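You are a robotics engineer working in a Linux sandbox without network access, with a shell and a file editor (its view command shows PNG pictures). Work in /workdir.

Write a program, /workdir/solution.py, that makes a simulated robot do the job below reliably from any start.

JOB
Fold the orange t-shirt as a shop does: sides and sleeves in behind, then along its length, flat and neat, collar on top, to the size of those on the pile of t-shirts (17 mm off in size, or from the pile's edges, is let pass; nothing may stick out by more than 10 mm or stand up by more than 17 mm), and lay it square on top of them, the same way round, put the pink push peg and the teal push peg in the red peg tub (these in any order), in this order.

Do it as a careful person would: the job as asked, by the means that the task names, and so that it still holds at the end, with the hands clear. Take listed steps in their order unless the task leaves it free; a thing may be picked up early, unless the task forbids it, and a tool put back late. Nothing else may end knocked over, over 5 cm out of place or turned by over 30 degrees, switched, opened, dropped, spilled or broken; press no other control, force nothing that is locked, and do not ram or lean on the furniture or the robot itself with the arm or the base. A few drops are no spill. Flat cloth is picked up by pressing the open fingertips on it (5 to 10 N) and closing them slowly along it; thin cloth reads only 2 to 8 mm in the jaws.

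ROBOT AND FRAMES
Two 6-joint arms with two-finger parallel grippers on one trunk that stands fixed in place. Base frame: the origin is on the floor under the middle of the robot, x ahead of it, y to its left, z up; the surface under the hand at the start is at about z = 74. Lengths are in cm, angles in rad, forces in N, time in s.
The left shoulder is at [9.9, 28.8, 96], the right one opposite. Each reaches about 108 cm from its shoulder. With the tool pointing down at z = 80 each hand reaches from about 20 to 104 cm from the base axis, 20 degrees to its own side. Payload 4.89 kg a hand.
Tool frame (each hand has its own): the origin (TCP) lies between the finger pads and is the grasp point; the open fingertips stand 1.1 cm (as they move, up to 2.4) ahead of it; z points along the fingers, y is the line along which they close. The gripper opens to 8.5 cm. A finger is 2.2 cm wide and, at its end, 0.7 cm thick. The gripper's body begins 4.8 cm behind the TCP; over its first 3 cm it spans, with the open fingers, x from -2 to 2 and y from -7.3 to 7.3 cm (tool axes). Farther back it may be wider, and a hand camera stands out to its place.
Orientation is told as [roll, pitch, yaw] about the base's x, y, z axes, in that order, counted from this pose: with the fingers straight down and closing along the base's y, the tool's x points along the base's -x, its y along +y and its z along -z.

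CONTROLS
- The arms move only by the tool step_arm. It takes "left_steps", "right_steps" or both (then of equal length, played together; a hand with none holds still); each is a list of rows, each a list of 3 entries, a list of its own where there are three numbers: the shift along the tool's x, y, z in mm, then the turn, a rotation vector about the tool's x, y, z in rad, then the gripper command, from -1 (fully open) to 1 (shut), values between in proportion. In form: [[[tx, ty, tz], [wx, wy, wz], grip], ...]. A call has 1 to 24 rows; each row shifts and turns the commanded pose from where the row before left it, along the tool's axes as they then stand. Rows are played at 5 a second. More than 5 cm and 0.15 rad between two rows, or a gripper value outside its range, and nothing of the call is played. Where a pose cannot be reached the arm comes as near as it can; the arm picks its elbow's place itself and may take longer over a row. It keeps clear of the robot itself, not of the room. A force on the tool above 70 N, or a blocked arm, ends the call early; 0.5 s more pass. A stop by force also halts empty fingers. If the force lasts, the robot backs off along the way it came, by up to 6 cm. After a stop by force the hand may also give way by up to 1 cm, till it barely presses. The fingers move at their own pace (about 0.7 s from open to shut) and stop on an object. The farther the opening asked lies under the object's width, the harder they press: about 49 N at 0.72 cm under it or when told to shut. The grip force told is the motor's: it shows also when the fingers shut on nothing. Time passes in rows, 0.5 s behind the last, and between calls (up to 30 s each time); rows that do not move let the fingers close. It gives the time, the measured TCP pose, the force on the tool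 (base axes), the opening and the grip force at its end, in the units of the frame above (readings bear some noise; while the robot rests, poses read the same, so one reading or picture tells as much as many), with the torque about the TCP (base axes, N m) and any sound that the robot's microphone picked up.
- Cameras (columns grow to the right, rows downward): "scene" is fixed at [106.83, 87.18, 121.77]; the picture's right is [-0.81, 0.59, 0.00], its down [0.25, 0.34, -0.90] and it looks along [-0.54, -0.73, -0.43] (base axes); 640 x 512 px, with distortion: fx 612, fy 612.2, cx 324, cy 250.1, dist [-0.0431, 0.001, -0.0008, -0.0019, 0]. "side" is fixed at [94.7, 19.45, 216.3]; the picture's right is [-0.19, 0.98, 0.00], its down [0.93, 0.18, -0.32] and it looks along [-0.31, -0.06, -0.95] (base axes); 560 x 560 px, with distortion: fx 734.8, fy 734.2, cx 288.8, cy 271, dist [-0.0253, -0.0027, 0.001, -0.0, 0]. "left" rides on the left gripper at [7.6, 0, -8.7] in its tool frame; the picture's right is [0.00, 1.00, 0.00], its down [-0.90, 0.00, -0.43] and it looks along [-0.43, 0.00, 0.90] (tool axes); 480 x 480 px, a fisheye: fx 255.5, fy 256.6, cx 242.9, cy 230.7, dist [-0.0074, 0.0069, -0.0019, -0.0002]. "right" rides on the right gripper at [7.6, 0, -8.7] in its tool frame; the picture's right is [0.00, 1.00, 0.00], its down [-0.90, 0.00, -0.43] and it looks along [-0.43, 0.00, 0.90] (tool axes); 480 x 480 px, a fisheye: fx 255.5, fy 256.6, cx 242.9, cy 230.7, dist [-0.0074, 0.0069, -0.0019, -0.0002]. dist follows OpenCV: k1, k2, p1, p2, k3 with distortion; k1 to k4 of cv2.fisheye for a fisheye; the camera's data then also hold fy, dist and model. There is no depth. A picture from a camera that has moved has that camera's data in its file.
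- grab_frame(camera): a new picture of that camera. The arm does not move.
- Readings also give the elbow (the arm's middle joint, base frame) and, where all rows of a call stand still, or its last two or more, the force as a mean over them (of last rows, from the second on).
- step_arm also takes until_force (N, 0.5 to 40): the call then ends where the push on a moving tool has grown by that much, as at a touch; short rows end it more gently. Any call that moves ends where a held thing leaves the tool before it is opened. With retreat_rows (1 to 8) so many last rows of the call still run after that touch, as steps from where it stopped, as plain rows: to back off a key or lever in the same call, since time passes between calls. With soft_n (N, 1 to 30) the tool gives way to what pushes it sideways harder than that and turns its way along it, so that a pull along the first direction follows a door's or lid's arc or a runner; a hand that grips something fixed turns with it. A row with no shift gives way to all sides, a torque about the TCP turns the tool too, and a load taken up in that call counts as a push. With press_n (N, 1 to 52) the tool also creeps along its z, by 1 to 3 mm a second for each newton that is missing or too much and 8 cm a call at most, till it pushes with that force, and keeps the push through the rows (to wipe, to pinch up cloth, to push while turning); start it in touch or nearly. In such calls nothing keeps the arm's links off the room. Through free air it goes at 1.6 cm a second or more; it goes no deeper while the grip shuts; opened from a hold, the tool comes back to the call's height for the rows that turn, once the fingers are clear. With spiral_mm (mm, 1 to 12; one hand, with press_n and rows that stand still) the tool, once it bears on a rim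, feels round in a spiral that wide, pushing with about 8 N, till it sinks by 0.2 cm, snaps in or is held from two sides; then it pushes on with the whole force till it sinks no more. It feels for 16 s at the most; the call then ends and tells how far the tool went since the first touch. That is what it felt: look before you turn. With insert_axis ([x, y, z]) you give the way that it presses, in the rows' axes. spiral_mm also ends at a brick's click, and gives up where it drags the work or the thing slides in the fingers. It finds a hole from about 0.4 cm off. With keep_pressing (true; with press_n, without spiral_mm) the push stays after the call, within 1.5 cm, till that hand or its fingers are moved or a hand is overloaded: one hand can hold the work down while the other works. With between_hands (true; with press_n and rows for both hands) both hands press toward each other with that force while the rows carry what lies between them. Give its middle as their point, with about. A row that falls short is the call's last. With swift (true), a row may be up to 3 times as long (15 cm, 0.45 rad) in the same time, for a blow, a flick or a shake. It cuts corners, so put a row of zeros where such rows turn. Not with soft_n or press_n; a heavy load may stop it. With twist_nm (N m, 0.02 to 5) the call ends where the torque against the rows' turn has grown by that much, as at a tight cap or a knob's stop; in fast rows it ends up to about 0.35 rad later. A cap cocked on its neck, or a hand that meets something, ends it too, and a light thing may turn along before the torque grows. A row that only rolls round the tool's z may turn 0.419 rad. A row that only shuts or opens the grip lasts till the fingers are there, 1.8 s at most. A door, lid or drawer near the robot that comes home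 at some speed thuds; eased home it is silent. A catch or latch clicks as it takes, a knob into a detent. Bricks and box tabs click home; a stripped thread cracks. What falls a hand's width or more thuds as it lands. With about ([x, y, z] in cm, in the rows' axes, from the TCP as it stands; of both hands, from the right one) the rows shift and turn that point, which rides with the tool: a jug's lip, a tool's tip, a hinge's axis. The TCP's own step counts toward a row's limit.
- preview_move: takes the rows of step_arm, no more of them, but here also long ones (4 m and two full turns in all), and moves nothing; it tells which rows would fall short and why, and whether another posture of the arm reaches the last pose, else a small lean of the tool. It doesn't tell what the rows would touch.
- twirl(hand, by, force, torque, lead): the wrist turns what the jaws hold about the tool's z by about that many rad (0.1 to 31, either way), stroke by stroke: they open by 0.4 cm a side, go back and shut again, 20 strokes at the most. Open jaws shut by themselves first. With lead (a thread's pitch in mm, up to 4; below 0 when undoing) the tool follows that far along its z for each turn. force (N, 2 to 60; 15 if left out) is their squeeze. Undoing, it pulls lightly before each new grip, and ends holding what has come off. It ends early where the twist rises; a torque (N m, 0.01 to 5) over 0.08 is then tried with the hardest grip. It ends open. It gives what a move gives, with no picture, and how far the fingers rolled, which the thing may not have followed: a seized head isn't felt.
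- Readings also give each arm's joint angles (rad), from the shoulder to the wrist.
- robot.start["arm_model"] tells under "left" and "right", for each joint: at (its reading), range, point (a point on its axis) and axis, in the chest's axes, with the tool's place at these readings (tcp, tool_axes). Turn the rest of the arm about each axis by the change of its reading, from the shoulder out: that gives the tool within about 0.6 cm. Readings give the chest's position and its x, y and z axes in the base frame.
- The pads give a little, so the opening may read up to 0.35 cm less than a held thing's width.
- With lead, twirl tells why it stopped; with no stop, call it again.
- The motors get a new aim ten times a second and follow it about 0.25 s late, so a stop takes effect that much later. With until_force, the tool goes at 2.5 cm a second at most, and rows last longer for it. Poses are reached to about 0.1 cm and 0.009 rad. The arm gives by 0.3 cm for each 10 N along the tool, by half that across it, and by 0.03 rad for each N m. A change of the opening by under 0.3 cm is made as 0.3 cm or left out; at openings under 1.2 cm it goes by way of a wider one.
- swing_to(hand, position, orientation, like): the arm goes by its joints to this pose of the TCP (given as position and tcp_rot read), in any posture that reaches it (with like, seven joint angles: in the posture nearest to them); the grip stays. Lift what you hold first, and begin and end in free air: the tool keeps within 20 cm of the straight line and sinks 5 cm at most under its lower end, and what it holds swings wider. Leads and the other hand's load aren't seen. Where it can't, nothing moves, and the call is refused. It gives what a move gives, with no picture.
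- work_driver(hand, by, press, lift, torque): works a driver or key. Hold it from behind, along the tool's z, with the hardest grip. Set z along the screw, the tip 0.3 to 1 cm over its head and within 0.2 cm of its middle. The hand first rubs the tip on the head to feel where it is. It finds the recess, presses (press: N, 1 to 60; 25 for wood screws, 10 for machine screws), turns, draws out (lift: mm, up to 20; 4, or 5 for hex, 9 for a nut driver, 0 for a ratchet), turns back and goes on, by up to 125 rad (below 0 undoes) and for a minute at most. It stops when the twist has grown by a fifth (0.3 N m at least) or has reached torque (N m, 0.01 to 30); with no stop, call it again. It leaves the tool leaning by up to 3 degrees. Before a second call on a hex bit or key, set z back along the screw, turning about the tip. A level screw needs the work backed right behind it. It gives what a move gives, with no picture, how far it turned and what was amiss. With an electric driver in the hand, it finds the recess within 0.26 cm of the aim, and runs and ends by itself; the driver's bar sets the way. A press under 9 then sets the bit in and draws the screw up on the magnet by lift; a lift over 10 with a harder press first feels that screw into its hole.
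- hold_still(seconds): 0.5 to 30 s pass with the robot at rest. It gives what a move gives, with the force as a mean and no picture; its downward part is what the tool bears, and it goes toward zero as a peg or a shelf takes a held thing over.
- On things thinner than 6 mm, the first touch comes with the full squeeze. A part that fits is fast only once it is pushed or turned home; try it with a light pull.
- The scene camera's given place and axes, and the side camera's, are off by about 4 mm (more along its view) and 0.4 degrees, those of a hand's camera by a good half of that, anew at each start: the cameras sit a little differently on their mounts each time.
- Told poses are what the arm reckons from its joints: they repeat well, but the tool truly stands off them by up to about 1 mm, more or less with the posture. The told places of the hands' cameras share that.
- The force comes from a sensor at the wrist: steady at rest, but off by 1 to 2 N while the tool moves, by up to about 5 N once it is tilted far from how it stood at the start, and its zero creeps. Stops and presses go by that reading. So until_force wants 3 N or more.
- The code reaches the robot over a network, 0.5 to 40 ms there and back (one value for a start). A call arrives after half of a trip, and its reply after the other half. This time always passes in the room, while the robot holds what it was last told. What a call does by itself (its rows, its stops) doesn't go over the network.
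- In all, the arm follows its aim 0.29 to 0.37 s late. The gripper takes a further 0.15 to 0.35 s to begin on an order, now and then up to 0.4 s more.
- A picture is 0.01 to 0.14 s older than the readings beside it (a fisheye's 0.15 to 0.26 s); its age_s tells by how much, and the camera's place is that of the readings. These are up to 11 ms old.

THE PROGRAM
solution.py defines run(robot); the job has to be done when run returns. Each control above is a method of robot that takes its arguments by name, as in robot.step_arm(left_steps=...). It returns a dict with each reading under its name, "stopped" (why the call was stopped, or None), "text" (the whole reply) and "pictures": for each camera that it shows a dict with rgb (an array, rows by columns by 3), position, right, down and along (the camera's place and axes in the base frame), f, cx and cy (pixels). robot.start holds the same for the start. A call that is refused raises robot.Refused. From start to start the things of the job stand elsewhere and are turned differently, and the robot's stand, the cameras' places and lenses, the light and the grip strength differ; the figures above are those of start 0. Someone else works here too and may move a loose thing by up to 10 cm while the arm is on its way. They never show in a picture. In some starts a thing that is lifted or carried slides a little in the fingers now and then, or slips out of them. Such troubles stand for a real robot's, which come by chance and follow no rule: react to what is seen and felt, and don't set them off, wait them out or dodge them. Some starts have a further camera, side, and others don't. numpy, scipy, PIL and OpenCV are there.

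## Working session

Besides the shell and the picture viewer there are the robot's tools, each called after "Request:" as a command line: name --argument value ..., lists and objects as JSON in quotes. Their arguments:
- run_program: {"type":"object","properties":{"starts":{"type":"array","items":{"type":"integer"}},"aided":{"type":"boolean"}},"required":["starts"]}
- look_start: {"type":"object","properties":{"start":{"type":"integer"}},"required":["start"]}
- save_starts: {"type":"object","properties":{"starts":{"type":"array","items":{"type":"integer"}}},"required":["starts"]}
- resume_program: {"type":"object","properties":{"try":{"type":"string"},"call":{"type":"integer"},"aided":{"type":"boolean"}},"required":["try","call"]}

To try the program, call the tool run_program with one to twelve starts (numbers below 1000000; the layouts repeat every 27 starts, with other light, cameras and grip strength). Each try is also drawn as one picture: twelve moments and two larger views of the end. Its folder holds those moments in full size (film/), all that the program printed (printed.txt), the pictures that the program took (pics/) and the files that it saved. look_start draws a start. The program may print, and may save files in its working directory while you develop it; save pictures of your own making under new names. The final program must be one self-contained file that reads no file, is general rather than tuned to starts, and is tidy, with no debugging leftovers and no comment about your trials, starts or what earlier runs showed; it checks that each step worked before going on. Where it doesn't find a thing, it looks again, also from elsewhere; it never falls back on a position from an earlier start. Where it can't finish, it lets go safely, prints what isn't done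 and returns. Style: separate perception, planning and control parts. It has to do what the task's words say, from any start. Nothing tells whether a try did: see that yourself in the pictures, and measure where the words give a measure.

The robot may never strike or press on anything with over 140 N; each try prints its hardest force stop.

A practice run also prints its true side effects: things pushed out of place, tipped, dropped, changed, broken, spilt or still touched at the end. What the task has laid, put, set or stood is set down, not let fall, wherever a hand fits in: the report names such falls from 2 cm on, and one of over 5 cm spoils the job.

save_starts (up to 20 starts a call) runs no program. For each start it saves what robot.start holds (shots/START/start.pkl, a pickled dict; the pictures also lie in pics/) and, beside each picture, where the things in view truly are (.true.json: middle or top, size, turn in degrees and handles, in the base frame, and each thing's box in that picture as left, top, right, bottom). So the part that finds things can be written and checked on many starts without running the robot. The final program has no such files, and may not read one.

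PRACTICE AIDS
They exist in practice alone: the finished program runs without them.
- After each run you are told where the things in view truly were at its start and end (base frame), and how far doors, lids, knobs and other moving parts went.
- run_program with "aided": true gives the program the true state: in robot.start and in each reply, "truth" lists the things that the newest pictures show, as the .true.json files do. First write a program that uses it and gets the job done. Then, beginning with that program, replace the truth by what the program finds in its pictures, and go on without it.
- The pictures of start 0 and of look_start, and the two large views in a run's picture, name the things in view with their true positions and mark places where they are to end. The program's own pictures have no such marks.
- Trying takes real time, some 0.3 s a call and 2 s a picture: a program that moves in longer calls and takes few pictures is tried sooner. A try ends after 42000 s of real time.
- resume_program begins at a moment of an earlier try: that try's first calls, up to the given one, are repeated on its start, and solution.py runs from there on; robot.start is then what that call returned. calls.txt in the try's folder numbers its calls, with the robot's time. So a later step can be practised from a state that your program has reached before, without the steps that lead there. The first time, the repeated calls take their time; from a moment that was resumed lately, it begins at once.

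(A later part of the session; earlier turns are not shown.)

```bash
cd /workdir; wc -l src/*.py; cat dev/build.sh; cat src/a_base.py src/b_see.py
```

```text
  126 src/a_base.py
  197 src/b_see.py
  180 src/c_arm.py
  150 src/d_fold.py
  163 src/e_plan.py
  135 src/f_arms.py
  358 src/g_job.py
   65 src/x_dev.py
 1374 total
#!/bin/bash
# build.sh [variants file] [extra source]
cd /workdir; { cat src/[a-g]_*.py src/x_dev.py; if [ -n "$1" ]; then python3 dev/mkvar.py $1; else echo 'VAR=[];KEY=[]'; fi; [ -n "$2" ] && cat $2; } > solution.py; python3 -m py_compile solution.py && wc -l solution.py
"""Folds a t-shirt, lays it on the pile and puts two pegs in their tub.

The shirt is lifted by one fold line and laid on its face with the collar just over the table's edge,
the other side is turned in and the hem is laid on the collar. Both hands then take all layers at
the table's edge and lay the packet front up on the pile, which is slid into their reach and back
if need be. Lengths are in cm, angles in rad.
"""
from collections import namedtuple
from contextlib import suppress
from functools import partial
from itertools import product

import cv2
import numpy as np
from scipy.optimize import least_squares
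from scipy.spatial import cKDTree
from scipy.spatial.transform import Rotation
from scipy.stats import theilslopes

HANDS = ("left", "right")
SIDE = {"left": 1, "right": -1}
OTHER = {"left": "right", "right": "left"}
UP = np.array([0.0, 0.0, 1.0])
UPRIGHT = np.zeros(3)
TABLE = 74.0
TIP = 2.4            # shut fingertips ahead of the TCP
WIDE = 8.5           # full opening

# The shirt's outline: u from the hem to the collar, v from its middle line.
HALF_SHIRT = np.array([(0, 16.65), (26, 16.6), (24.8, 20.4), (34.7, 25.3), (42.6, 9.5), (45, 5.5), (43.3, 0)])
SHIRT = np.vstack([HALF_SHIRT, HALF_SHIRT[-2::-1] * (1, -1)])
FOLD = 9.4           # side folds, from the middle line

# low and high are the heights between which a thing's colour shows, top is its whole height.
Kind = namedtuple("Kind", "colour length width low high top")
KINDS = {"pile": Kind("blue", 22.9, 18.9, 5.0, 5.6, 6.2), "tub": Kind("red", 14.0, 13.0, 0.5, 4.9, 5.0),
         "pink peg": Kind("pink", 9.0, 2.0, 0.1, 1.6, 1.7), "teal peg": Kind("teal", 9.0, 2.0, 0.1, 1.6, 1.7)}
TOPPED_PILE = Kind("orange", 22.5, 18.7, 6.6, 8.0, 9.0)
PEGS = ("pink peg", "teal peg")


class Trouble(Exception):
    """A step cannot be done, or did not work."""


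class Lost(Trouble):
    """A hand no longer holds its load."""


# ================================================================ geometry

def heading(yaw):
    return np.array([np.cos(yaw), np.sin(yaw), 0.0])


def bearing(vector):
    return float(np.arctan2(vector[1], vector[0]))


def wrap(angle, period=2 * np.pi):
    return (angle + period / 2) % period - period / 2


def turned(axis, angle):
    return Rotation.from_rotvec(angle * axis).as_matrix()


class Frame:
    """A level frame: u runs along its yaw, v to the left of that."""

    def __init__(self, origin, yaw, z=TABLE):
        self.o = np.array([origin[0], origin[1], z], float)
        self.yaw = float(yaw)
        self.u = heading(yaw)
        self.v = heading(yaw + np.pi / 2)

    def at(self, u, v=0.0, z=0.0):
        return self.o + u * self.u + v * self.v + z * UP

    def moved(self, u, v=0.0, turn=0.0):
        return Frame(self.at(u, v), self.yaw + turn, self.o[2])

    def world(self, points):
        points = np.asarray(points, float)
        return self.o[:2] + points[..., :1] * self.u[:2] + points[..., 1:2] * self.v[:2]

    def local(self, points):
        return (np.asarray(points, float)[..., :2] - self.o[:2]) @ np.array([self.u[:2], self.v[:2]]).T


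class Box(namedtuple("Box", "frame length width top")):
    """An upright box on the table, with its frame in the middle."""

    def outline(self):
        return self.frame.world(np.array([(1, 1), (-1, 1), (-1, -1), (1, -1)]) * (self.length / 2, self.width / 2))

    def distance(self, points):
        beside = np.maximum(abs(self.frame.local(points)) - (self.length / 2, self.width / 2), 0)
        above = np.maximum(points[..., 2] - TABLE - self.top, 0) if points.shape[-1] > 2 else 0
        return np.hypot(np.linalg.norm(beside, axis=-1), above)


def along_outline(outline, spacing=1.0):
    return np.vstack([np.linspace(a, b, int(np.linalg.norm(b - a) / spacing) + 1, endpoint=False)
                      for a, b in zip(outline, np.roll(outline, -1, 0))])


def hull(points):
    return cv2.convexHull(np.asarray(points, np.float32))[:, 0]


def room(outline, boxes):
    """Least distance between a polygon and some boxes; zero where they overlap."""
    border, polygon = along_outline(outline), np.asarray(outline, np.float32)
    return min((0.0 if cv2.pointPolygonTest(polygon, box.frame.o[:2].tolist(), False) > 0 else box.distance(border).min()
                for box in boxes), default=np.inf)


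def displacement(box, other):
    """How far a box is from another; a turn counts with the way of a point 12 cm from its middle."""
    return np.linalg.norm(box.frame.o - other.frame.o) + 12 * abs(wrap(box.frame.yaw - other.frame.yaw, np.pi))


def half_folded(side):
    """Outline of the shirt with only this side still open."""
    return np.vstack([HALF_SHIRT, [(45, -5.5), (42.6, -FOLD), (0, -FOLD)]]) * (1, side)


# ================================================================ perception

# Hue from and to (degrees), least saturation and least brightness, with the table's colour taken as white.
COLOURS = {"orange": (9, 34, 0.36, 0.4), "red": (-13, 9, 0.45, 0.2), "pink": (-75, -14, 0.14, 0.4),
           "teal": (160, 205, 0.35, 0.25), "blue": (207, 250, 0.4, 0.25)}


def pixel_rays(camera):
    """The direction in which each pixel of a fisheye looks, in the base frame."""
    rows, columns = np.indices(camera["rgb"].shape[:2])
    x, y = (columns - camera["cx"]) / camera["f"], (rows - camera["cy"]) / camera["fy"]
    radius = angle = np.maximum(np.hypot(x, y), 1e-9)
    for _ in range(3):
        angle = radius / np.polyval([*camera["dist"][::-1], 1], angle ** 2)
    local = np.dstack([x * np.sin(angle) / radius, y * np.sin(angle) / radius, np.cos(angle)])
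    return local @ np.array([camera["right"], camera["down"], camera["along"]])


def grown(mask, pixels):
    return cv2.dilate(mask.astype(np.uint8), np.ones((2 * pixels + 1, 2 * pixels + 1), np.uint8)) > 0


class Picture:
    """A picture of a hand's camera, sorted by colour."""

    def __init__(self, camera):
        self.place = np.array(camera["position"], float)
        rays = pixel_rays(camera)
        self.slopes = rays[..., :2] / np.maximum(-rays[..., 2:], 1e-3)
        self.x, self.y = np.moveaxis(self.ground(Ellipsis, 0), -1, 0)
        self.near = (30 < self.x) & (self.x < 115) & (abs(self.y) < 74)
        rgb = cv2.GaussianBlur(np.asarray(camera["rgb"], np.float32), (0, 0), 0.6)
        pale = self.near & (rgb.min(2) > 0.55 * rgb.max(2)) & (rgb.min(2) > 70)
        white = np.median(rgb[pale], 0) if pale.any() else np.float32([255, 255, 255])
        hue, self.saturation, self.value = cv2.split(cv2.cvtColor(rgb / white, cv2.COLOR_RGB2HSV))
        self.hue = (hue + 90) % 360 - 90
        self.table = (self.saturation < 0.3) & (self.value > 0.45)
        self.dark = self.value < 0.3
        patches = cv2.connectedComponents((self.dark & (self.saturation < 0.6) | (self.value < 0.1)).astype(np.uint8))[1]
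        self.gripper = grown(np.isin(patches, patches[-30, 200:280]) & (patches > 0), 6)

    def ground(self, pixels, height):
        """Where the rays of these pixels meet the level that lies this high over the table."""
        return self.place[:2] + self.slopes[pixels] * (self.place[2] - TABLE - height)

    def mask(self, colour):
        first, last, saturation, value = COLOURS[colour]
        return self.near & (first < self.hue) & (self.hue <= last) & (self.saturation > saturation) & (self.value > value)

    def blobs(self, mask, least=40):
        """The border pixels (rows, columns) of each patch of a mask, the largest first."""
        borders = cv2.findContours(mask.astype(np.uint8), cv2.RETR_EXTERNAL, cv2.CHAIN_APPROX_NONE)[0]
        borders = sorted((border for border in borders if cv2.contourArea(border) > least), key=cv2.contourArea, reverse=True)
        return [(border[:, 0, 1], border[:, 0, 0]) for border in borders]


def table_edge(pictures):
    """Points of the table's near edge, as a frame on it that points across the table."""
    points = []
    for picture in pictures:
        beyond = grown(~picture.table & ~grown(picture.table | picture.dark, 1), 3)
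        for pixels in picture.blobs(picture.table & picture.near, 5000):
            points.append(picture.ground(pixels, 0)[beyond[pixels]])
    x, y = np.vstack([*points, np.empty((0, 2))]).T
    cells = np.round(y / 2)
    nearest = np.array([(2 * cell, x[cells == cell].min()) for cell in np.unique(cells)]).reshape(-1, 2)
    support = [abs(nearest[:, 1] - value) < 1.2 for value in nearest[:, 1]]
    along = nearest[max(support, key=np.sum, default=[])]
    if len(along) < 18:
        raise Trouble("the table's edge is not seen")
    slope = theilslopes(along[:, 1], along[:, 0])[0]
    return Frame((np.median(along[:, 1] - slope * along[:, 0]), 0), -np.arctan(slope))


def find_box(pictures, name, kind):
    """The patch of a kind's colour whose footprint has the kind's size, as a box."""
    found = []
    for picture in pictures:
        mask = picture.mask(kind.colour)
        for pixels in picture.blobs(cv2.morphologyEx(mask.astype(np.uint8), cv2.MORPH_CLOSE, np.ones((5, 5), np.uint8))):
            area, footprint = cv2.intersectConvexConvex(*(hull(picture.ground(pixels, z)) for z in (kind.low, kind.high)))
            if area < 0.5 * kind.length * kind.width:
                continue
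            centre, (length, width), degrees = cv2.minAreaRect(footprint)
            if width > length:
                length, width, degrees = width, length, degrees + 90
            error = max(abs(length - kind.length), abs(width - kind.width))
            box = Box(Frame(centre, wrap(np.radians(degrees), np.pi)), kind.length, kind.width, kind.top)
            if error < 1.2 + 0.08 * kind.length:
                filled = mask[box.distance(picture.ground(Ellipsis, kind.high)) < 0.01].mean()
                if filled > 0.35:
                    found.append((error - filled, box))
    if not found:
        raise Trouble(f"the {name} is not seen")
    return min(found, key=lambda pair: pair[0])[1]


def shows(picture, edge, kind, box):
    """Whether a kind's colour is seen within a box, and hardly at all around it."""
    mask = cv2.morphologyEx(picture.mask(kind.colour).astype(np.uint8), cv2.MORPH_OPEN, np.ones((3, 3), np.uint8)) > 0
    mask &= edge.local(picture.ground(Ellipsis, kind.low))[..., 0] > 0
    off = np.min([box.distance(picture.ground(mask, z)) for z in (kind.low, kind.high)], axis=0)
    return np.sum(off < 0.9) > max(60, 0.9 * np.sum(off < 4))


def cloth_outline(pictures, edge, height, everywhere=False):
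    """Points where the shirt borders on the bare table, or with everywhere on anything but the gripper."""
    points = [np.empty((0, 2))]
    for picture in pictures:
        on_table = edge.local(picture.ground(Ellipsis, 0))[..., 0] > 0.4
        beside = ~picture.gripper if everywhere else grown(picture.table, 2)
        for pixels in picture.blobs(picture.mask("orange") & on_table, 600):
            points.append(picture.ground(pixels, height)[(beside & ~grown(~on_table, 2))[pixels]])
    return np.vstack(points)


def align(points, outline, guess):
    """The frame near a guess in which the outline fits the points, and the share of it that is then met."""
    if len(points) < 100:
        return guess, 0.0
    model = along_outline(outline, 0.05)
    tree, sample = cKDTree(model), points[::max(1, len(points) // 500)]
    middle = model.mean(0)

    def frame(change):
        return guess.moved(*(middle + change[:2]), change[2] / 20).moved(*-middle)

    change = np.zeros(3)
    for scale in (3.0, 0.4):
        change = least_squares(lambda c: tree.query(frame(c).local(sample))[0], change,
                               loss="cauchy", f_scale=scale, diff_step=None, xtol=1e-3, ftol=1e-4).x
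    met = cKDTree(frame(change).local(points)).query(model[::10])[0] < 0.8
    return frame(change), float(met.mean())


def follows(points, outline):
    """Whether most of the points lie on an outline."""
    return np.sum(cKDTree(along_outline(outline, 0.2)).query(points)[0] > 1.5) <= 0.3 * len(points)


def find_shirt(points):
    """The frame of the shirt as it lies spread out."""
    if len(points) >= 100:
        centre = (points.min(0) + points.max(0)) / 2
        frame, met = max((align(points, SHIRT, Frame(centre, yaw).moved(-22.5)) for yaw in (-0.5, 0, 0.5)), key=lambda fit: fit[1])
        if met > 0.6:
            return frame
    raise Trouble("the shirt is not seen lying flat with its collar away")


def straight_edge(points, frame, span, offset, play=3.0):
    """The edge that runs along a frame's u within the span, near v = offset, as a line v(u)."""
    u, v = frame.local(points).T
    near = (span[0] < u) & (u < span[1]) & (abs(v - offset) < play)
    cells = np.floor(2 * u[near])
    seen = np.unique(cells)
    if len(seen) < span[1] - span[0]:
        raise Trouble("an edge of the shirt is not where it should be")
    places, middles = (seen + 0.5) / 2, np.array([np.median(v[near][cells == cell]) for cell in seen])
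    slope = theilslopes(middles, places)[0]
    return np.poly1d([slope, np.median(middles - slope * places)])


def on_line(frame, line):
    return frame.moved(0, line(0), np.arctan(line[1]))


def end_edge(points, frame):
    """The edge across the frame's origin, as a line u(v)."""
    return -straight_edge(points, frame.moved(0, 0, np.pi / 2), (-7, 7), 0, 4.5)


# The open side's distance from the middle line at the hem, and a frame on the cuff whose v points out of the cloth.
HalfFolded = namedtuple("HalfFolded", "frame side hem cuff")
# A frame in the middle of one end, that end as a line u(v), and the width as a line w(u).
Strip = namedtuple("Strip", "frame end width")


def measure_half_folded(points, guess, side):
    frame, met = align(points, half_folded(side), guess)
    if met < 0.4:
        raise Trouble("the shirt did not come down flat")
    frame = on_line(frame, straight_edge(points, frame, (2, 36), -side * FOLD)).moved(0, side * FOLD)
    frame = frame.moved(end_edge(points, frame)(0))
    hem = side * straight_edge(points, frame, (0.8, 6), side * 15, 3.5)(2.2)
    inner, outer = HALF_SHIRT[2:4] * (1, side)
    cuff = frame.moved(*(inner + outer) / 2, bearing(side * (outer - inner)))
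    return HalfFolded(frame, side, hem, on_line(cuff, straight_edge(points, cuff, (-3.5, 3.5), 0)))


def measure_strip(points, guess, length):
    left, right = (straight_edge(points, guess, (3, length), side * FOLD, 6) for side in (1, -1))
    frame = on_line(guess, (left + right) / 2)
    end = end_edge(points, frame)
    return Strip(frame.moved(end(0)), end - end(0), left - right)
```

```bash
cd /workdir; cat src/c_arm.py src/d_fold.py
```

```text
# ================================================================ planning: the arms

STRETCH = 80.0       # shoulder to wrist, with the elbow still bent
TWIST = 2.95         # travel of the last joint to either side


class Pose(namedtuple("Pose", "tip yaw tilt width")):
    """A hand: place of the shut fingertips, yaw (the camera is behind it, the jaws close across it),
    tilt (a level vector: where the fingers point, times their angle) and opening."""

    @classmethod
    def from_axes(cls, tip, axes, width, near_yaw):
        tilt = heading(bearing(axes[:, 2])) * np.arccos(np.clip(-axes[2, 2], -1, 1))
        yaw = bearing(turned(np.cross(UP, tilt), 1) @ -axes[:, 0])
        return cls(tip, near_yaw + wrap(yaw - near_yaw), tilt, width)

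    def axes(self):
        (x, y, _), ahead = self.tilt, heading(self.yaw)
        return turned(np.array([y, -x, 0]), 1) @ np.column_stack([-ahead, heading(self.yaw + np.pi / 2), -UP])

    def blend(self, other, share):
        return Pose(*(a + share * (b - a) for a, b in zip(self, other)))

    def shifted(self, vector):
        return self._replace(tip=self.tip + vector)

    def opened(self, width):
        return self._replace(width=width)

    def heel(self):
        """How far the fingertips' corners stand below their middle."""
        return 1.1 * abs(np.sin(self.tilt @ heading(self.yaw))) * UP


def shortening(width):
    """How far open fingertips stand behind shut ones."""
    return 1.3 * (width / WIDE) ** 2.3


def shoulder(hand):
    return np.array([6.0, 42.0 * SIDE[hand], 96.0])


def outward(hand, point):
    return heading(bearing(point - shoulder(hand)))


def distance(hand, point):
    return float(np.linalg.norm((point - shoulder(hand))[:2]))


def nearer_hand(point):
    return min(HANDS, key=lambda hand: distance(hand, point))


Posture = namedtuple("Posture", "stretch twist plane links")


def posture(hand, pose):
    """Solves the arm for a pose; links are capsules (end, end, radius)."""
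    side, base = SIDE[hand], shoulder(hand)
    x, y, z = pose.axes().T
    tcp = pose.tip - TIP * z
    wrist = tcp - 24.2 * z
    plane = bearing(wrist - base) + side * np.arcsin(min(13.4 / distance(hand, wrist), 1))
    ahead, normal = heading(plane), side * heading(plane + np.pi / 2)
    hinge = side * np.cross(z, normal)
    hinge /= np.linalg.norm(hinge)
    knuckle = wrist - 10 * hinge
    forearm = knuckle + 12.7 * normal
    out, rise = (forearm - base) @ ahead, forearm[2] - base[2]
    stretch = np.hypot(out, rise)
    lift = np.arctan2(rise, out) + np.arccos(min((stretch ** 2 + 42.5 ** 2 - 39.2 ** 2) / (85 * stretch), 1))
    elbow = base + 42.5 * (np.cos(lift) * ahead + np.sin(lift) * UP)
    links = [(base - 13.8 * normal, elbow - 13.8 * normal, 5.6), (elbow - 13.8 * normal, elbow + 2 * normal, 6.0),
             (elbow, forearm, 4.3), (forearm + 3 * normal, knuckle, 4.2), (knuckle - 4 * hinge, wrist, 4.2),
             (wrist - 4 * z, tcp - 8 * z, 4.2), (tcp - 8 * z, tcp + z, 2.5),
             (tcp - 7 * z - 5 * y, tcp - 7 * z + 5 * y, 2.2), (tcp - 10 * z - 6 * x, tcp - 9 * z + 8.5 * x, 2.2)]
    return Posture(stretch, np.arctan2(x @ np.cross(z, hinge), -x @ hinge), plane, links)


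def arm_gap(left, right):
    share = np.linspace(0, 1, 9)[:, None]
    points = [np.vstack([a + share * (b - a) for a, b, _ in arm.links]) for arm in (left, right)]
    radii = [np.repeat([radius for _, _, radius in arm.links], 9) for arm in (left, right)]
    apart = np.linalg.norm(points[0][:, None] - points[1][None], axis=2)
    return float((apart - radii[0][:, None] - radii[1][None]).min())


def hand_room(pose, boxes):
    """Least distance of fingers, knuckles, body and camera, taken as balls, from some boxes."""
    half = pose.width / 2
    pairs = [(half + 0.1, -0.9 - shortening(pose.width), 0.8), (half + 1.0, -4.6, 1.4), (4.6 + 0.16 * half, -8.9, 1.9)]
    balls = np.array([(0, side * y, z, radius) for y, z, radius in pairs for side in (1, -1)]
                     + [(0, 0, -12, 4.0), (7.6, 0, -12.5, 2.6)])
    centres = pose.tip + balls[:, :3] @ pose.axes().T
    return min(((box.distance(centres) - balls[:, 3]).min() for box in boxes), default=np.inf)


def interpolate(now, keys, step=4.6):
    """Poses of both hands, one row apart, from now through the keys (each hand -> Pose)."""
    path = [now]
    for key in keys:
        goal, rows = {**now, **key}, 1
        for hand in key:
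            way, lean = (np.linalg.norm(a - b) for a, b in ((goal[hand].tip, now[hand].tip), (goal[hand].tilt, now[hand].tilt)))
            rows = max(rows, way / step, way / 4.6 + 0.5 * lean, np.hypot(goal[hand].yaw - now[hand].yaw, lean) / 0.135)
        rows = int(np.ceil(rows - 0.01))
        path += [{hand: now[hand].blend(goal[hand], (row + 1) / rows) for hand in HANDS} for row in range(rows)]
        now = goal
    return path


def fault(path, boxes=(), margin=0.0):
    """Why the arms cannot take up these pairs of poses, or None."""
    for poses in path:
        arms = [posture(hand, poses[hand]) for hand in HANDS]
        if any(arm.stretch > STRETCH + 1.3 or abs(arm.twist) > TWIST + 0.08 for arm in arms):
            return "a hand would get out of reach"
        if arm_gap(*arms) < 2.5 + margin:
            return "the arms would meet"
        if any(hand_room(pose, boxes) < 0.1 + 0.4 * margin for pose in poses.values()):
            return "a hand would knock against something"
    return None


def reachable(hand, pose, level=False):
    """The pose, leant from the shoulder as far as the arm needs. With level, both fingertips stay equally high."""
    radial, plane = outward(hand, pose.tip), posture(hand, pose).plane
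    skew = wrap(bearing(radial) - pose.yaw, np.pi)
    for extra in np.arange(0, 1.3, 0.025):
        yaw = pose.yaw + (np.clip(skew, -extra, extra) if level else 0)
        yaw = float(np.clip(yaw, plane - TWIST + 0.05, plane + TWIST - 0.05))
        tilt = pose.tilt + extra * radial
        if level:
            tilt = heading(yaw) * (pose.tilt @ heading(pose.yaw) + extra * np.sign(heading(yaw) @ radial))
        trial = Pose(pose.tip, yaw, tilt, pose.width)
        trial = trial.shifted(trial.heel())
        if posture(hand, trial).stretch <= STRETCH:
            if np.linalg.norm(tilt) > 1.0 or (tilt @ heading(yaw) > 0.7 and pose.tip[2] < TABLE + 5):
                break
            return trial
    raise Trouble(f"the {hand} hand cannot reach {np.round(pose.tip).tolist()}")


def fitted(poses, level=False):
    """Poses of both hands, leant as far as the arms need to get there and to stay clear of each other."""
    poses = {hand: reachable(hand, pose, level) for hand, pose in poses.items()}
    arms = {hand: posture(hand, pose) for hand, pose in poses.items()}
    for _ in range(8):
        options = [(arm_gap(*arms.values()) + 0.15, None, None, None)]
        if options[0][0] > 5.0:
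            break
        for hand, turn in product(HANDS, np.arange(0, 2 * np.pi, np.pi if level else np.pi / 2)):
            pose = poses[hand]._replace(tilt=poses[hand].tilt + 0.06 * heading(poses[hand].yaw + turn))
            arm = posture(hand, pose)
            if arm.stretch <= STRETCH and abs(arm.twist) <= TWIST and np.linalg.norm(pose.tilt) < 0.9:
                options.append((arm_gap(arm, arms[OTHER[hand]]), hand, pose, arm))
        _, hand, pose, arm = max(options, key=lambda option: option[0])
        if hand is None:
            break
        poses[hand], arms[hand] = pose.shifted(pose.heel() - poses[hand].heel()), arm
    return poses


def displaced(poses, vector):
    return fitted({hand: pose.shifted(vector - pose.heel()) for hand, pose in poses.items()})


def resting(hand):
    return Pose(np.array([52.0, 54.0 * SIDE[hand], TABLE + 28]), 0.0, UPRIGHT, WIDE)


def vantage(hand, point, height=26.0, width=WIDE):
    """A pose from which the hand's camera looks down on a point, from as near above it as the arm gets."""
    tip = np.array([point[0] + 6.0, point[1], TABLE + height])
    tip -= outward(hand, tip) * max(0.0, distance(hand, tip) - 88)
    return reachable(hand, Pose(tip, 0.0, UPRIGHT, width))


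# ================================================================ planning: the folds

SHOULDER_GRIP, HEM_GRIP = 40.6, 2.0
ON_TABLE = 38.0      # length of the turned shirt that stays on the table; the collar end hangs over the edge

# The hands take the cloth at grip and move by slide along inward as they close; the rest are lists of poses.
Fold = namedtuple("Fold", "grip inward slide lift lay release")
Transfer = namedtuple("Transfer", "approach close lift lay release")
Flip = namedtuple("Flip", "collar_hand side target")


def workable(boxes, make, *arguments, margin=1.0):
    """The moves of a fold, or None if the arms cannot play them."""
    try:
        fold = make(*arguments)
        path = interpolate(displaced(fold.grip, 11 * UP), [fold.grip, *fold.lift, *fold.lay, *fold.release])
    except Trouble as e:  #D
        WHY.append(make.__name__+str(e)); return None  #D
    except Trouble:
        return None
    WHY.append(make.__name__+str(fault(path, boxes, margin)))  #D
    return None if fault(path, boxes, margin) else fold
WHY=[]  #D


def letting_go(poses, width, way, track):
    """Opens the jaws where they are and takes them off the cloth along a track of (way, height)."""
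    opened = {hand: pose.opened(width) for hand, pose in poses.items()}
    return [displaced(opened, along * way + height * UP) for along, height in [(0, 0.05), (0.05, 0.1), (0.1, 0.15), *track]]


def flip_moves(shirt, flip):
    """Lifts the shirt by one fold line, turns it round and lays it on its face with that side on top."""
    k = PAR['A']; line_v, jaws, roll, bulge, drag = k.get('a', 9.9), k.get('jaws', 3.2), k.get('roll', 0.4), k.get('bulge', 0.5), k.get('drag', 1.5)
    collar_hand, side, target = flip
    spin = SIDE[collar_hand]
    middle, (tip_u, tip_v) = (SHOULDER_GRIP + HEM_GRIP) / 2, HALF_SHIRT[3]
    shirt = shirt.moved(middle, side * line_v, side * k.get('taper', 0.025)).moved(-middle, -side * line_v)
    first, last = shirt.yaw, wrap(target.yaw - np.pi) + spin * np.pi

    def both(pivot, yaw, z, trail=0.0, width=0.0, splay=0.0):
        line = Frame(pivot, yaw)
        tilt = side * trail * line.v
        return fitted({collar_hand: Pose(line.at(SHOULDER_GRIP - tip_u, 0, z), yaw - spin * np.pi, tilt - splay * line.u, width),
                       OTHER[collar_hand]: Pose(line.at(HEM_GRIP - tip_u, 0, z), yaw, tilt, width)}, width > 0)

    length = tip_v + line_v - jaws / 2
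    lift = [both(shirt.at(tip_u - back, side * (line_v - inward)), first, z) for back, inward, z in ((0, 2, 7), (1, 8, 20))]
    hung, landing = shirt.at(middle - 3, side * (line_v - 12)), target.at(tip_u, side * (tip_v + drag + 1))
    unturned = 0.25 * spin
    centre = landing - (tip_u - middle) * heading(last - unturned)
    for t in np.linspace(0, 1, 9):
        yaw = first + (last - unturned - first) * t
        pivot = hung + (centre - hung) * t ** 2 - (4 * np.sin(np.pi * t), 0, 0) + (tip_u - middle) * heading(yaw)
        lift.append(both(pivot, yaw, length + 2, splay=0.3 * t))
    lay = []
    for t in (0, 0.12, 0.25, 0.42, 0.6, 0.8, 0.92, 1):
        lead = bulge * np.sin(np.pi * t) ** 0.7
        across = tip_v - length * t - lead + drag * (1 - t) + 0.4 * t
        lay.append(both(target.at(tip_u, side * across), last - unturned * max(0, 0.8 - t / 0.3),
                        length * (1 - t) + lead / 2 + 1.3 * t, roll * t ** 2, splay=0.3 * (1 - t / 2)))
    grip = both(shirt.at(tip_u, side * line_v), first, 0.6, 0, jaws)
    return Fold(grip, -side * shirt.v, 0.0, lift, lay, letting_go(lay[-1], 2.2, -side * target.v, [(1.6, 2.5), (2, 8)]))


def flap_moves(shirt, hem_hand):
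    """Takes the open side by its hem corner and its cuff and turns it over onto the back."""
    k = PAR['B']; jaws, inset, roll, over, along = k.get('jaws', 2.8), k.get('inset', -0.7), k.get('roll', 0.5), k.get('over', 0.0), k.get('along', 0)
    peak, end, track, wide = k.get('peak', 0.9), k.get('end', 1.3), k.get('track', [(4.5, 1.2), (5.5, 4), (5.5, 8)]), k.get('wide', 2.6)
    frame, side = shirt.frame, shirt.side
    margin, taken = (inset + 0.6, 0) if along else (inset + 0.7 + jaws / 2, jaws / 2)
    skew = wrap(shirt.cuff.yaw - frame.yaw, np.pi)
    cuff_u, cuff_v = frame.local(shirt.cuff.at(side * k.get('up', 2.5), -margin))
    holds = {hem_hand: (2.2, shirt.hem - margin, 0.0, k.get('f0', 8.2)), OTHER[hem_hand]: (cuff_u, side * cuff_v, skew, k.get('f1', 9.8))}
    yaw = wrap(frame.yaw - np.pi) + along * side * np.pi / 2

    def both(out, up, z, trail, width=0.0):
        poses = {}
        for hand, (u, v, turn, fold) in holds.items():
            radius = v - taken - fold
            across = fold - over * (1 - out) / 2 + out * radius + (taken if width else 0)
            poses[hand] = Pose(frame.at(u, side * across, up * radius + z), yaw + turn * out, side * trail * roll * frame.v, width)
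        return fitted(poses, width > 0)

    lift = [both(0.85, 0.45 * peak, 0.3, 0.1), both(0.45, 0.85 * peak, 0.5, 0.3), both(0, peak, 0.8, 0.6)]
    high = k.get('high', 0)
    lay = [both(-0.45, 0.75 * peak, 1.0, 1), both(-0.8, max(high, 0.35 * peak), 1.1, 1), both(-np.sqrt(1 - high ** 2), high, end, 1)]
    return Fold(both(1, 0, 0.6, 0, jaws), -side * frame.v, taken, lift, lay, letting_go(lay[-1], wide, -side * frame.v, track))


def abreast(frame, u, z, spread, pitch=0.0, width=0.0, leans=(0.28, 0.28), skew=0.0):
    """Both hands side by side across a frame that points away from the robot, cameras outward.
    They pitch with the fingers toward u, and lean with the fingers toward each other."""
    poses = {}
    for (hand, side), lean in zip(SIDE.items(), leans):
        yaw = frame.yaw - side * np.pi / 2
        axes = turned(frame.v, -pitch) @ turned(frame.u, -side * lean) @ Pose(None, yaw, UPRIGHT, width).axes()
        poses[hand] = Pose.from_axes(frame.at(u + skew * side * spread, side * spread, z), axes, width, yaw)
    return fitted(poses, width > 0 and pitch == 0)


def halving_moves(strip):
    """Takes the hem and lays it on the collar end."""
    k = PAR['C']; jaws, inset, pitch, peak = k.get('jaws', 2.8), k.get('inset', -0.8), k.get('pitch', 0.65), k.get('peak', 0.85)
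    hem_end, track, end = k.get('hem', 38.6), k.get('track', [(3.5, 1.2), (4.5, 4), (4.5, 8)]), k.get('end', 1.9)
    away = Frame(strip.frame.o, wrap(strip.frame.yaw - np.pi))
    spread, margin = min(strip.width(1), 2 * FOLD) / 2 - k.get('side', 2.0), inset + 0.7 + jaws / 2
    crease = hem_end / 2
    radius = crease - margin - jaws / 2
    arc = [abreast(away, radius * np.cos(t) - crease, radius * np.sin(t) * (1 - (1 - peak) * abs(np.sin(t)) ** 0.5) + end * t / np.pi,
                   spread, pitch * min(1, t / 2.4), skew=strip.end[1] * (1 - t / np.pi))
           for t in np.radians([18, 42, 66, 90, 114, 138, 160, 180])]
    grip = abreast(away, -margin, 1.3, spread, 0, jaws, skew=strip.end[1])
    return Fold(grip, -away.u, jaws / 2, arc[:4], arc[4:], letting_go(arc[-1], k.get('wide', 2.6), -away.u, track))


def transfer_moves(packet, edge, pile, deeper=0.0):
    """Scoops up the packet's collar end at the table's edge, lets it hang and lays it front up on the pile."""
    k = PAR['T']; pitch, leans, drag, last = k.get('pitch', np.interp(edge.o[0], (41, 46), (0.67, 0.72))), k.get('leans', (0.2, 0.2)), k.get('drag', 3.5), k.get('last', 0.0)
    away = Frame(packet.frame.o, wrap(packet.frame.yaw - np.pi))
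    depth = edge.local(away.o)[0] / (away.u @ edge.u)
    away, skew = away.moved(-depth), np.tan(away.yaw - edge.yaw)
    spread = np.clip(packet.width(depth), 16.5, 20) / 2 - k.get('side', 1.2)

    def scoop(u, z, width):
        """The pose with the lower fingertip at this place, counted from the table's edge."""
        back = shortening(width)
        return abreast(away, u + back * np.sin(pitch) + width / 2 * np.cos(pitch), z - back * np.cos(pitch) + width / 2 * np.sin(pitch),
                       spread, pitch, width, leans, skew)

    low, bite = k.get('low', 3.8), k.get('bite', 0.9) + deeper
    approach = [scoop(-7.0, 0, WIDE), scoop(-6.0, -low, WIDE), scoop(-0.9, -low, WIDE)]
    close = [scoop(-0.6, -0.9, 6.5), scoop(-0.5, 0.5, 4.2), scoop(bite / 2 - 0.2, 0.7, 2.4), scoop(bite, 0.7, 1.2), *[scoop(bite, 0.7, 0.0)] * 3]
    length = depth - 1.75
    top = Frame(pile.frame.o, pile.frame.yaw, TABLE + pile.top).moved(-11.2)
    lift = [abreast(away, depth - length * np.cos(t), 0.7 + length * np.sin(t), spread, pitch * (1 - t / 1.9), 0, leans) for t in (0.3, 0.7, 1.1, 1.5)]
    lift += [abreast(frame, u, z, spread, 0.15, 0, leans) for frame, u, z in ((away, depth, length + pile.top + 4), (top, -2.5, length + 4))]
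    lay = [abreast(top, -2.5, length - drag + 0.5, spread, 0.1, 0, leans)]
    for t in np.radians([80, 62, 44, 26, 12]):
        lay.append(abreast(top, (length - drag) * np.cos(t) - 0.5, (length - drag) * np.sin(t) + 1.2 * np.cos(t), spread, last * np.cos(t), 0, leans))
    lay.append(abreast(top, length - k.get('short', 0.6), k.get('end', 1.3), spread, last, 0, leans))
    release = letting_go(lay[-1], k.get('wide', 3.4), top.u, k.get('track', [(4.0, 1.4), (4.5, 4), (3.5, 9)]))
    return Transfer(approach, close, lift, lay, release)


def plan_flap(shirt, boxes, margin=1.0):
    hands = sorted(HANDS, key=lambda hand: distance(hand, shirt.frame.at(2, shirt.side * 10)))
    return next(filter(None, (workable(boxes, flap_moves, shirt, hand, margin=margin) for hand in hands)), None)
```

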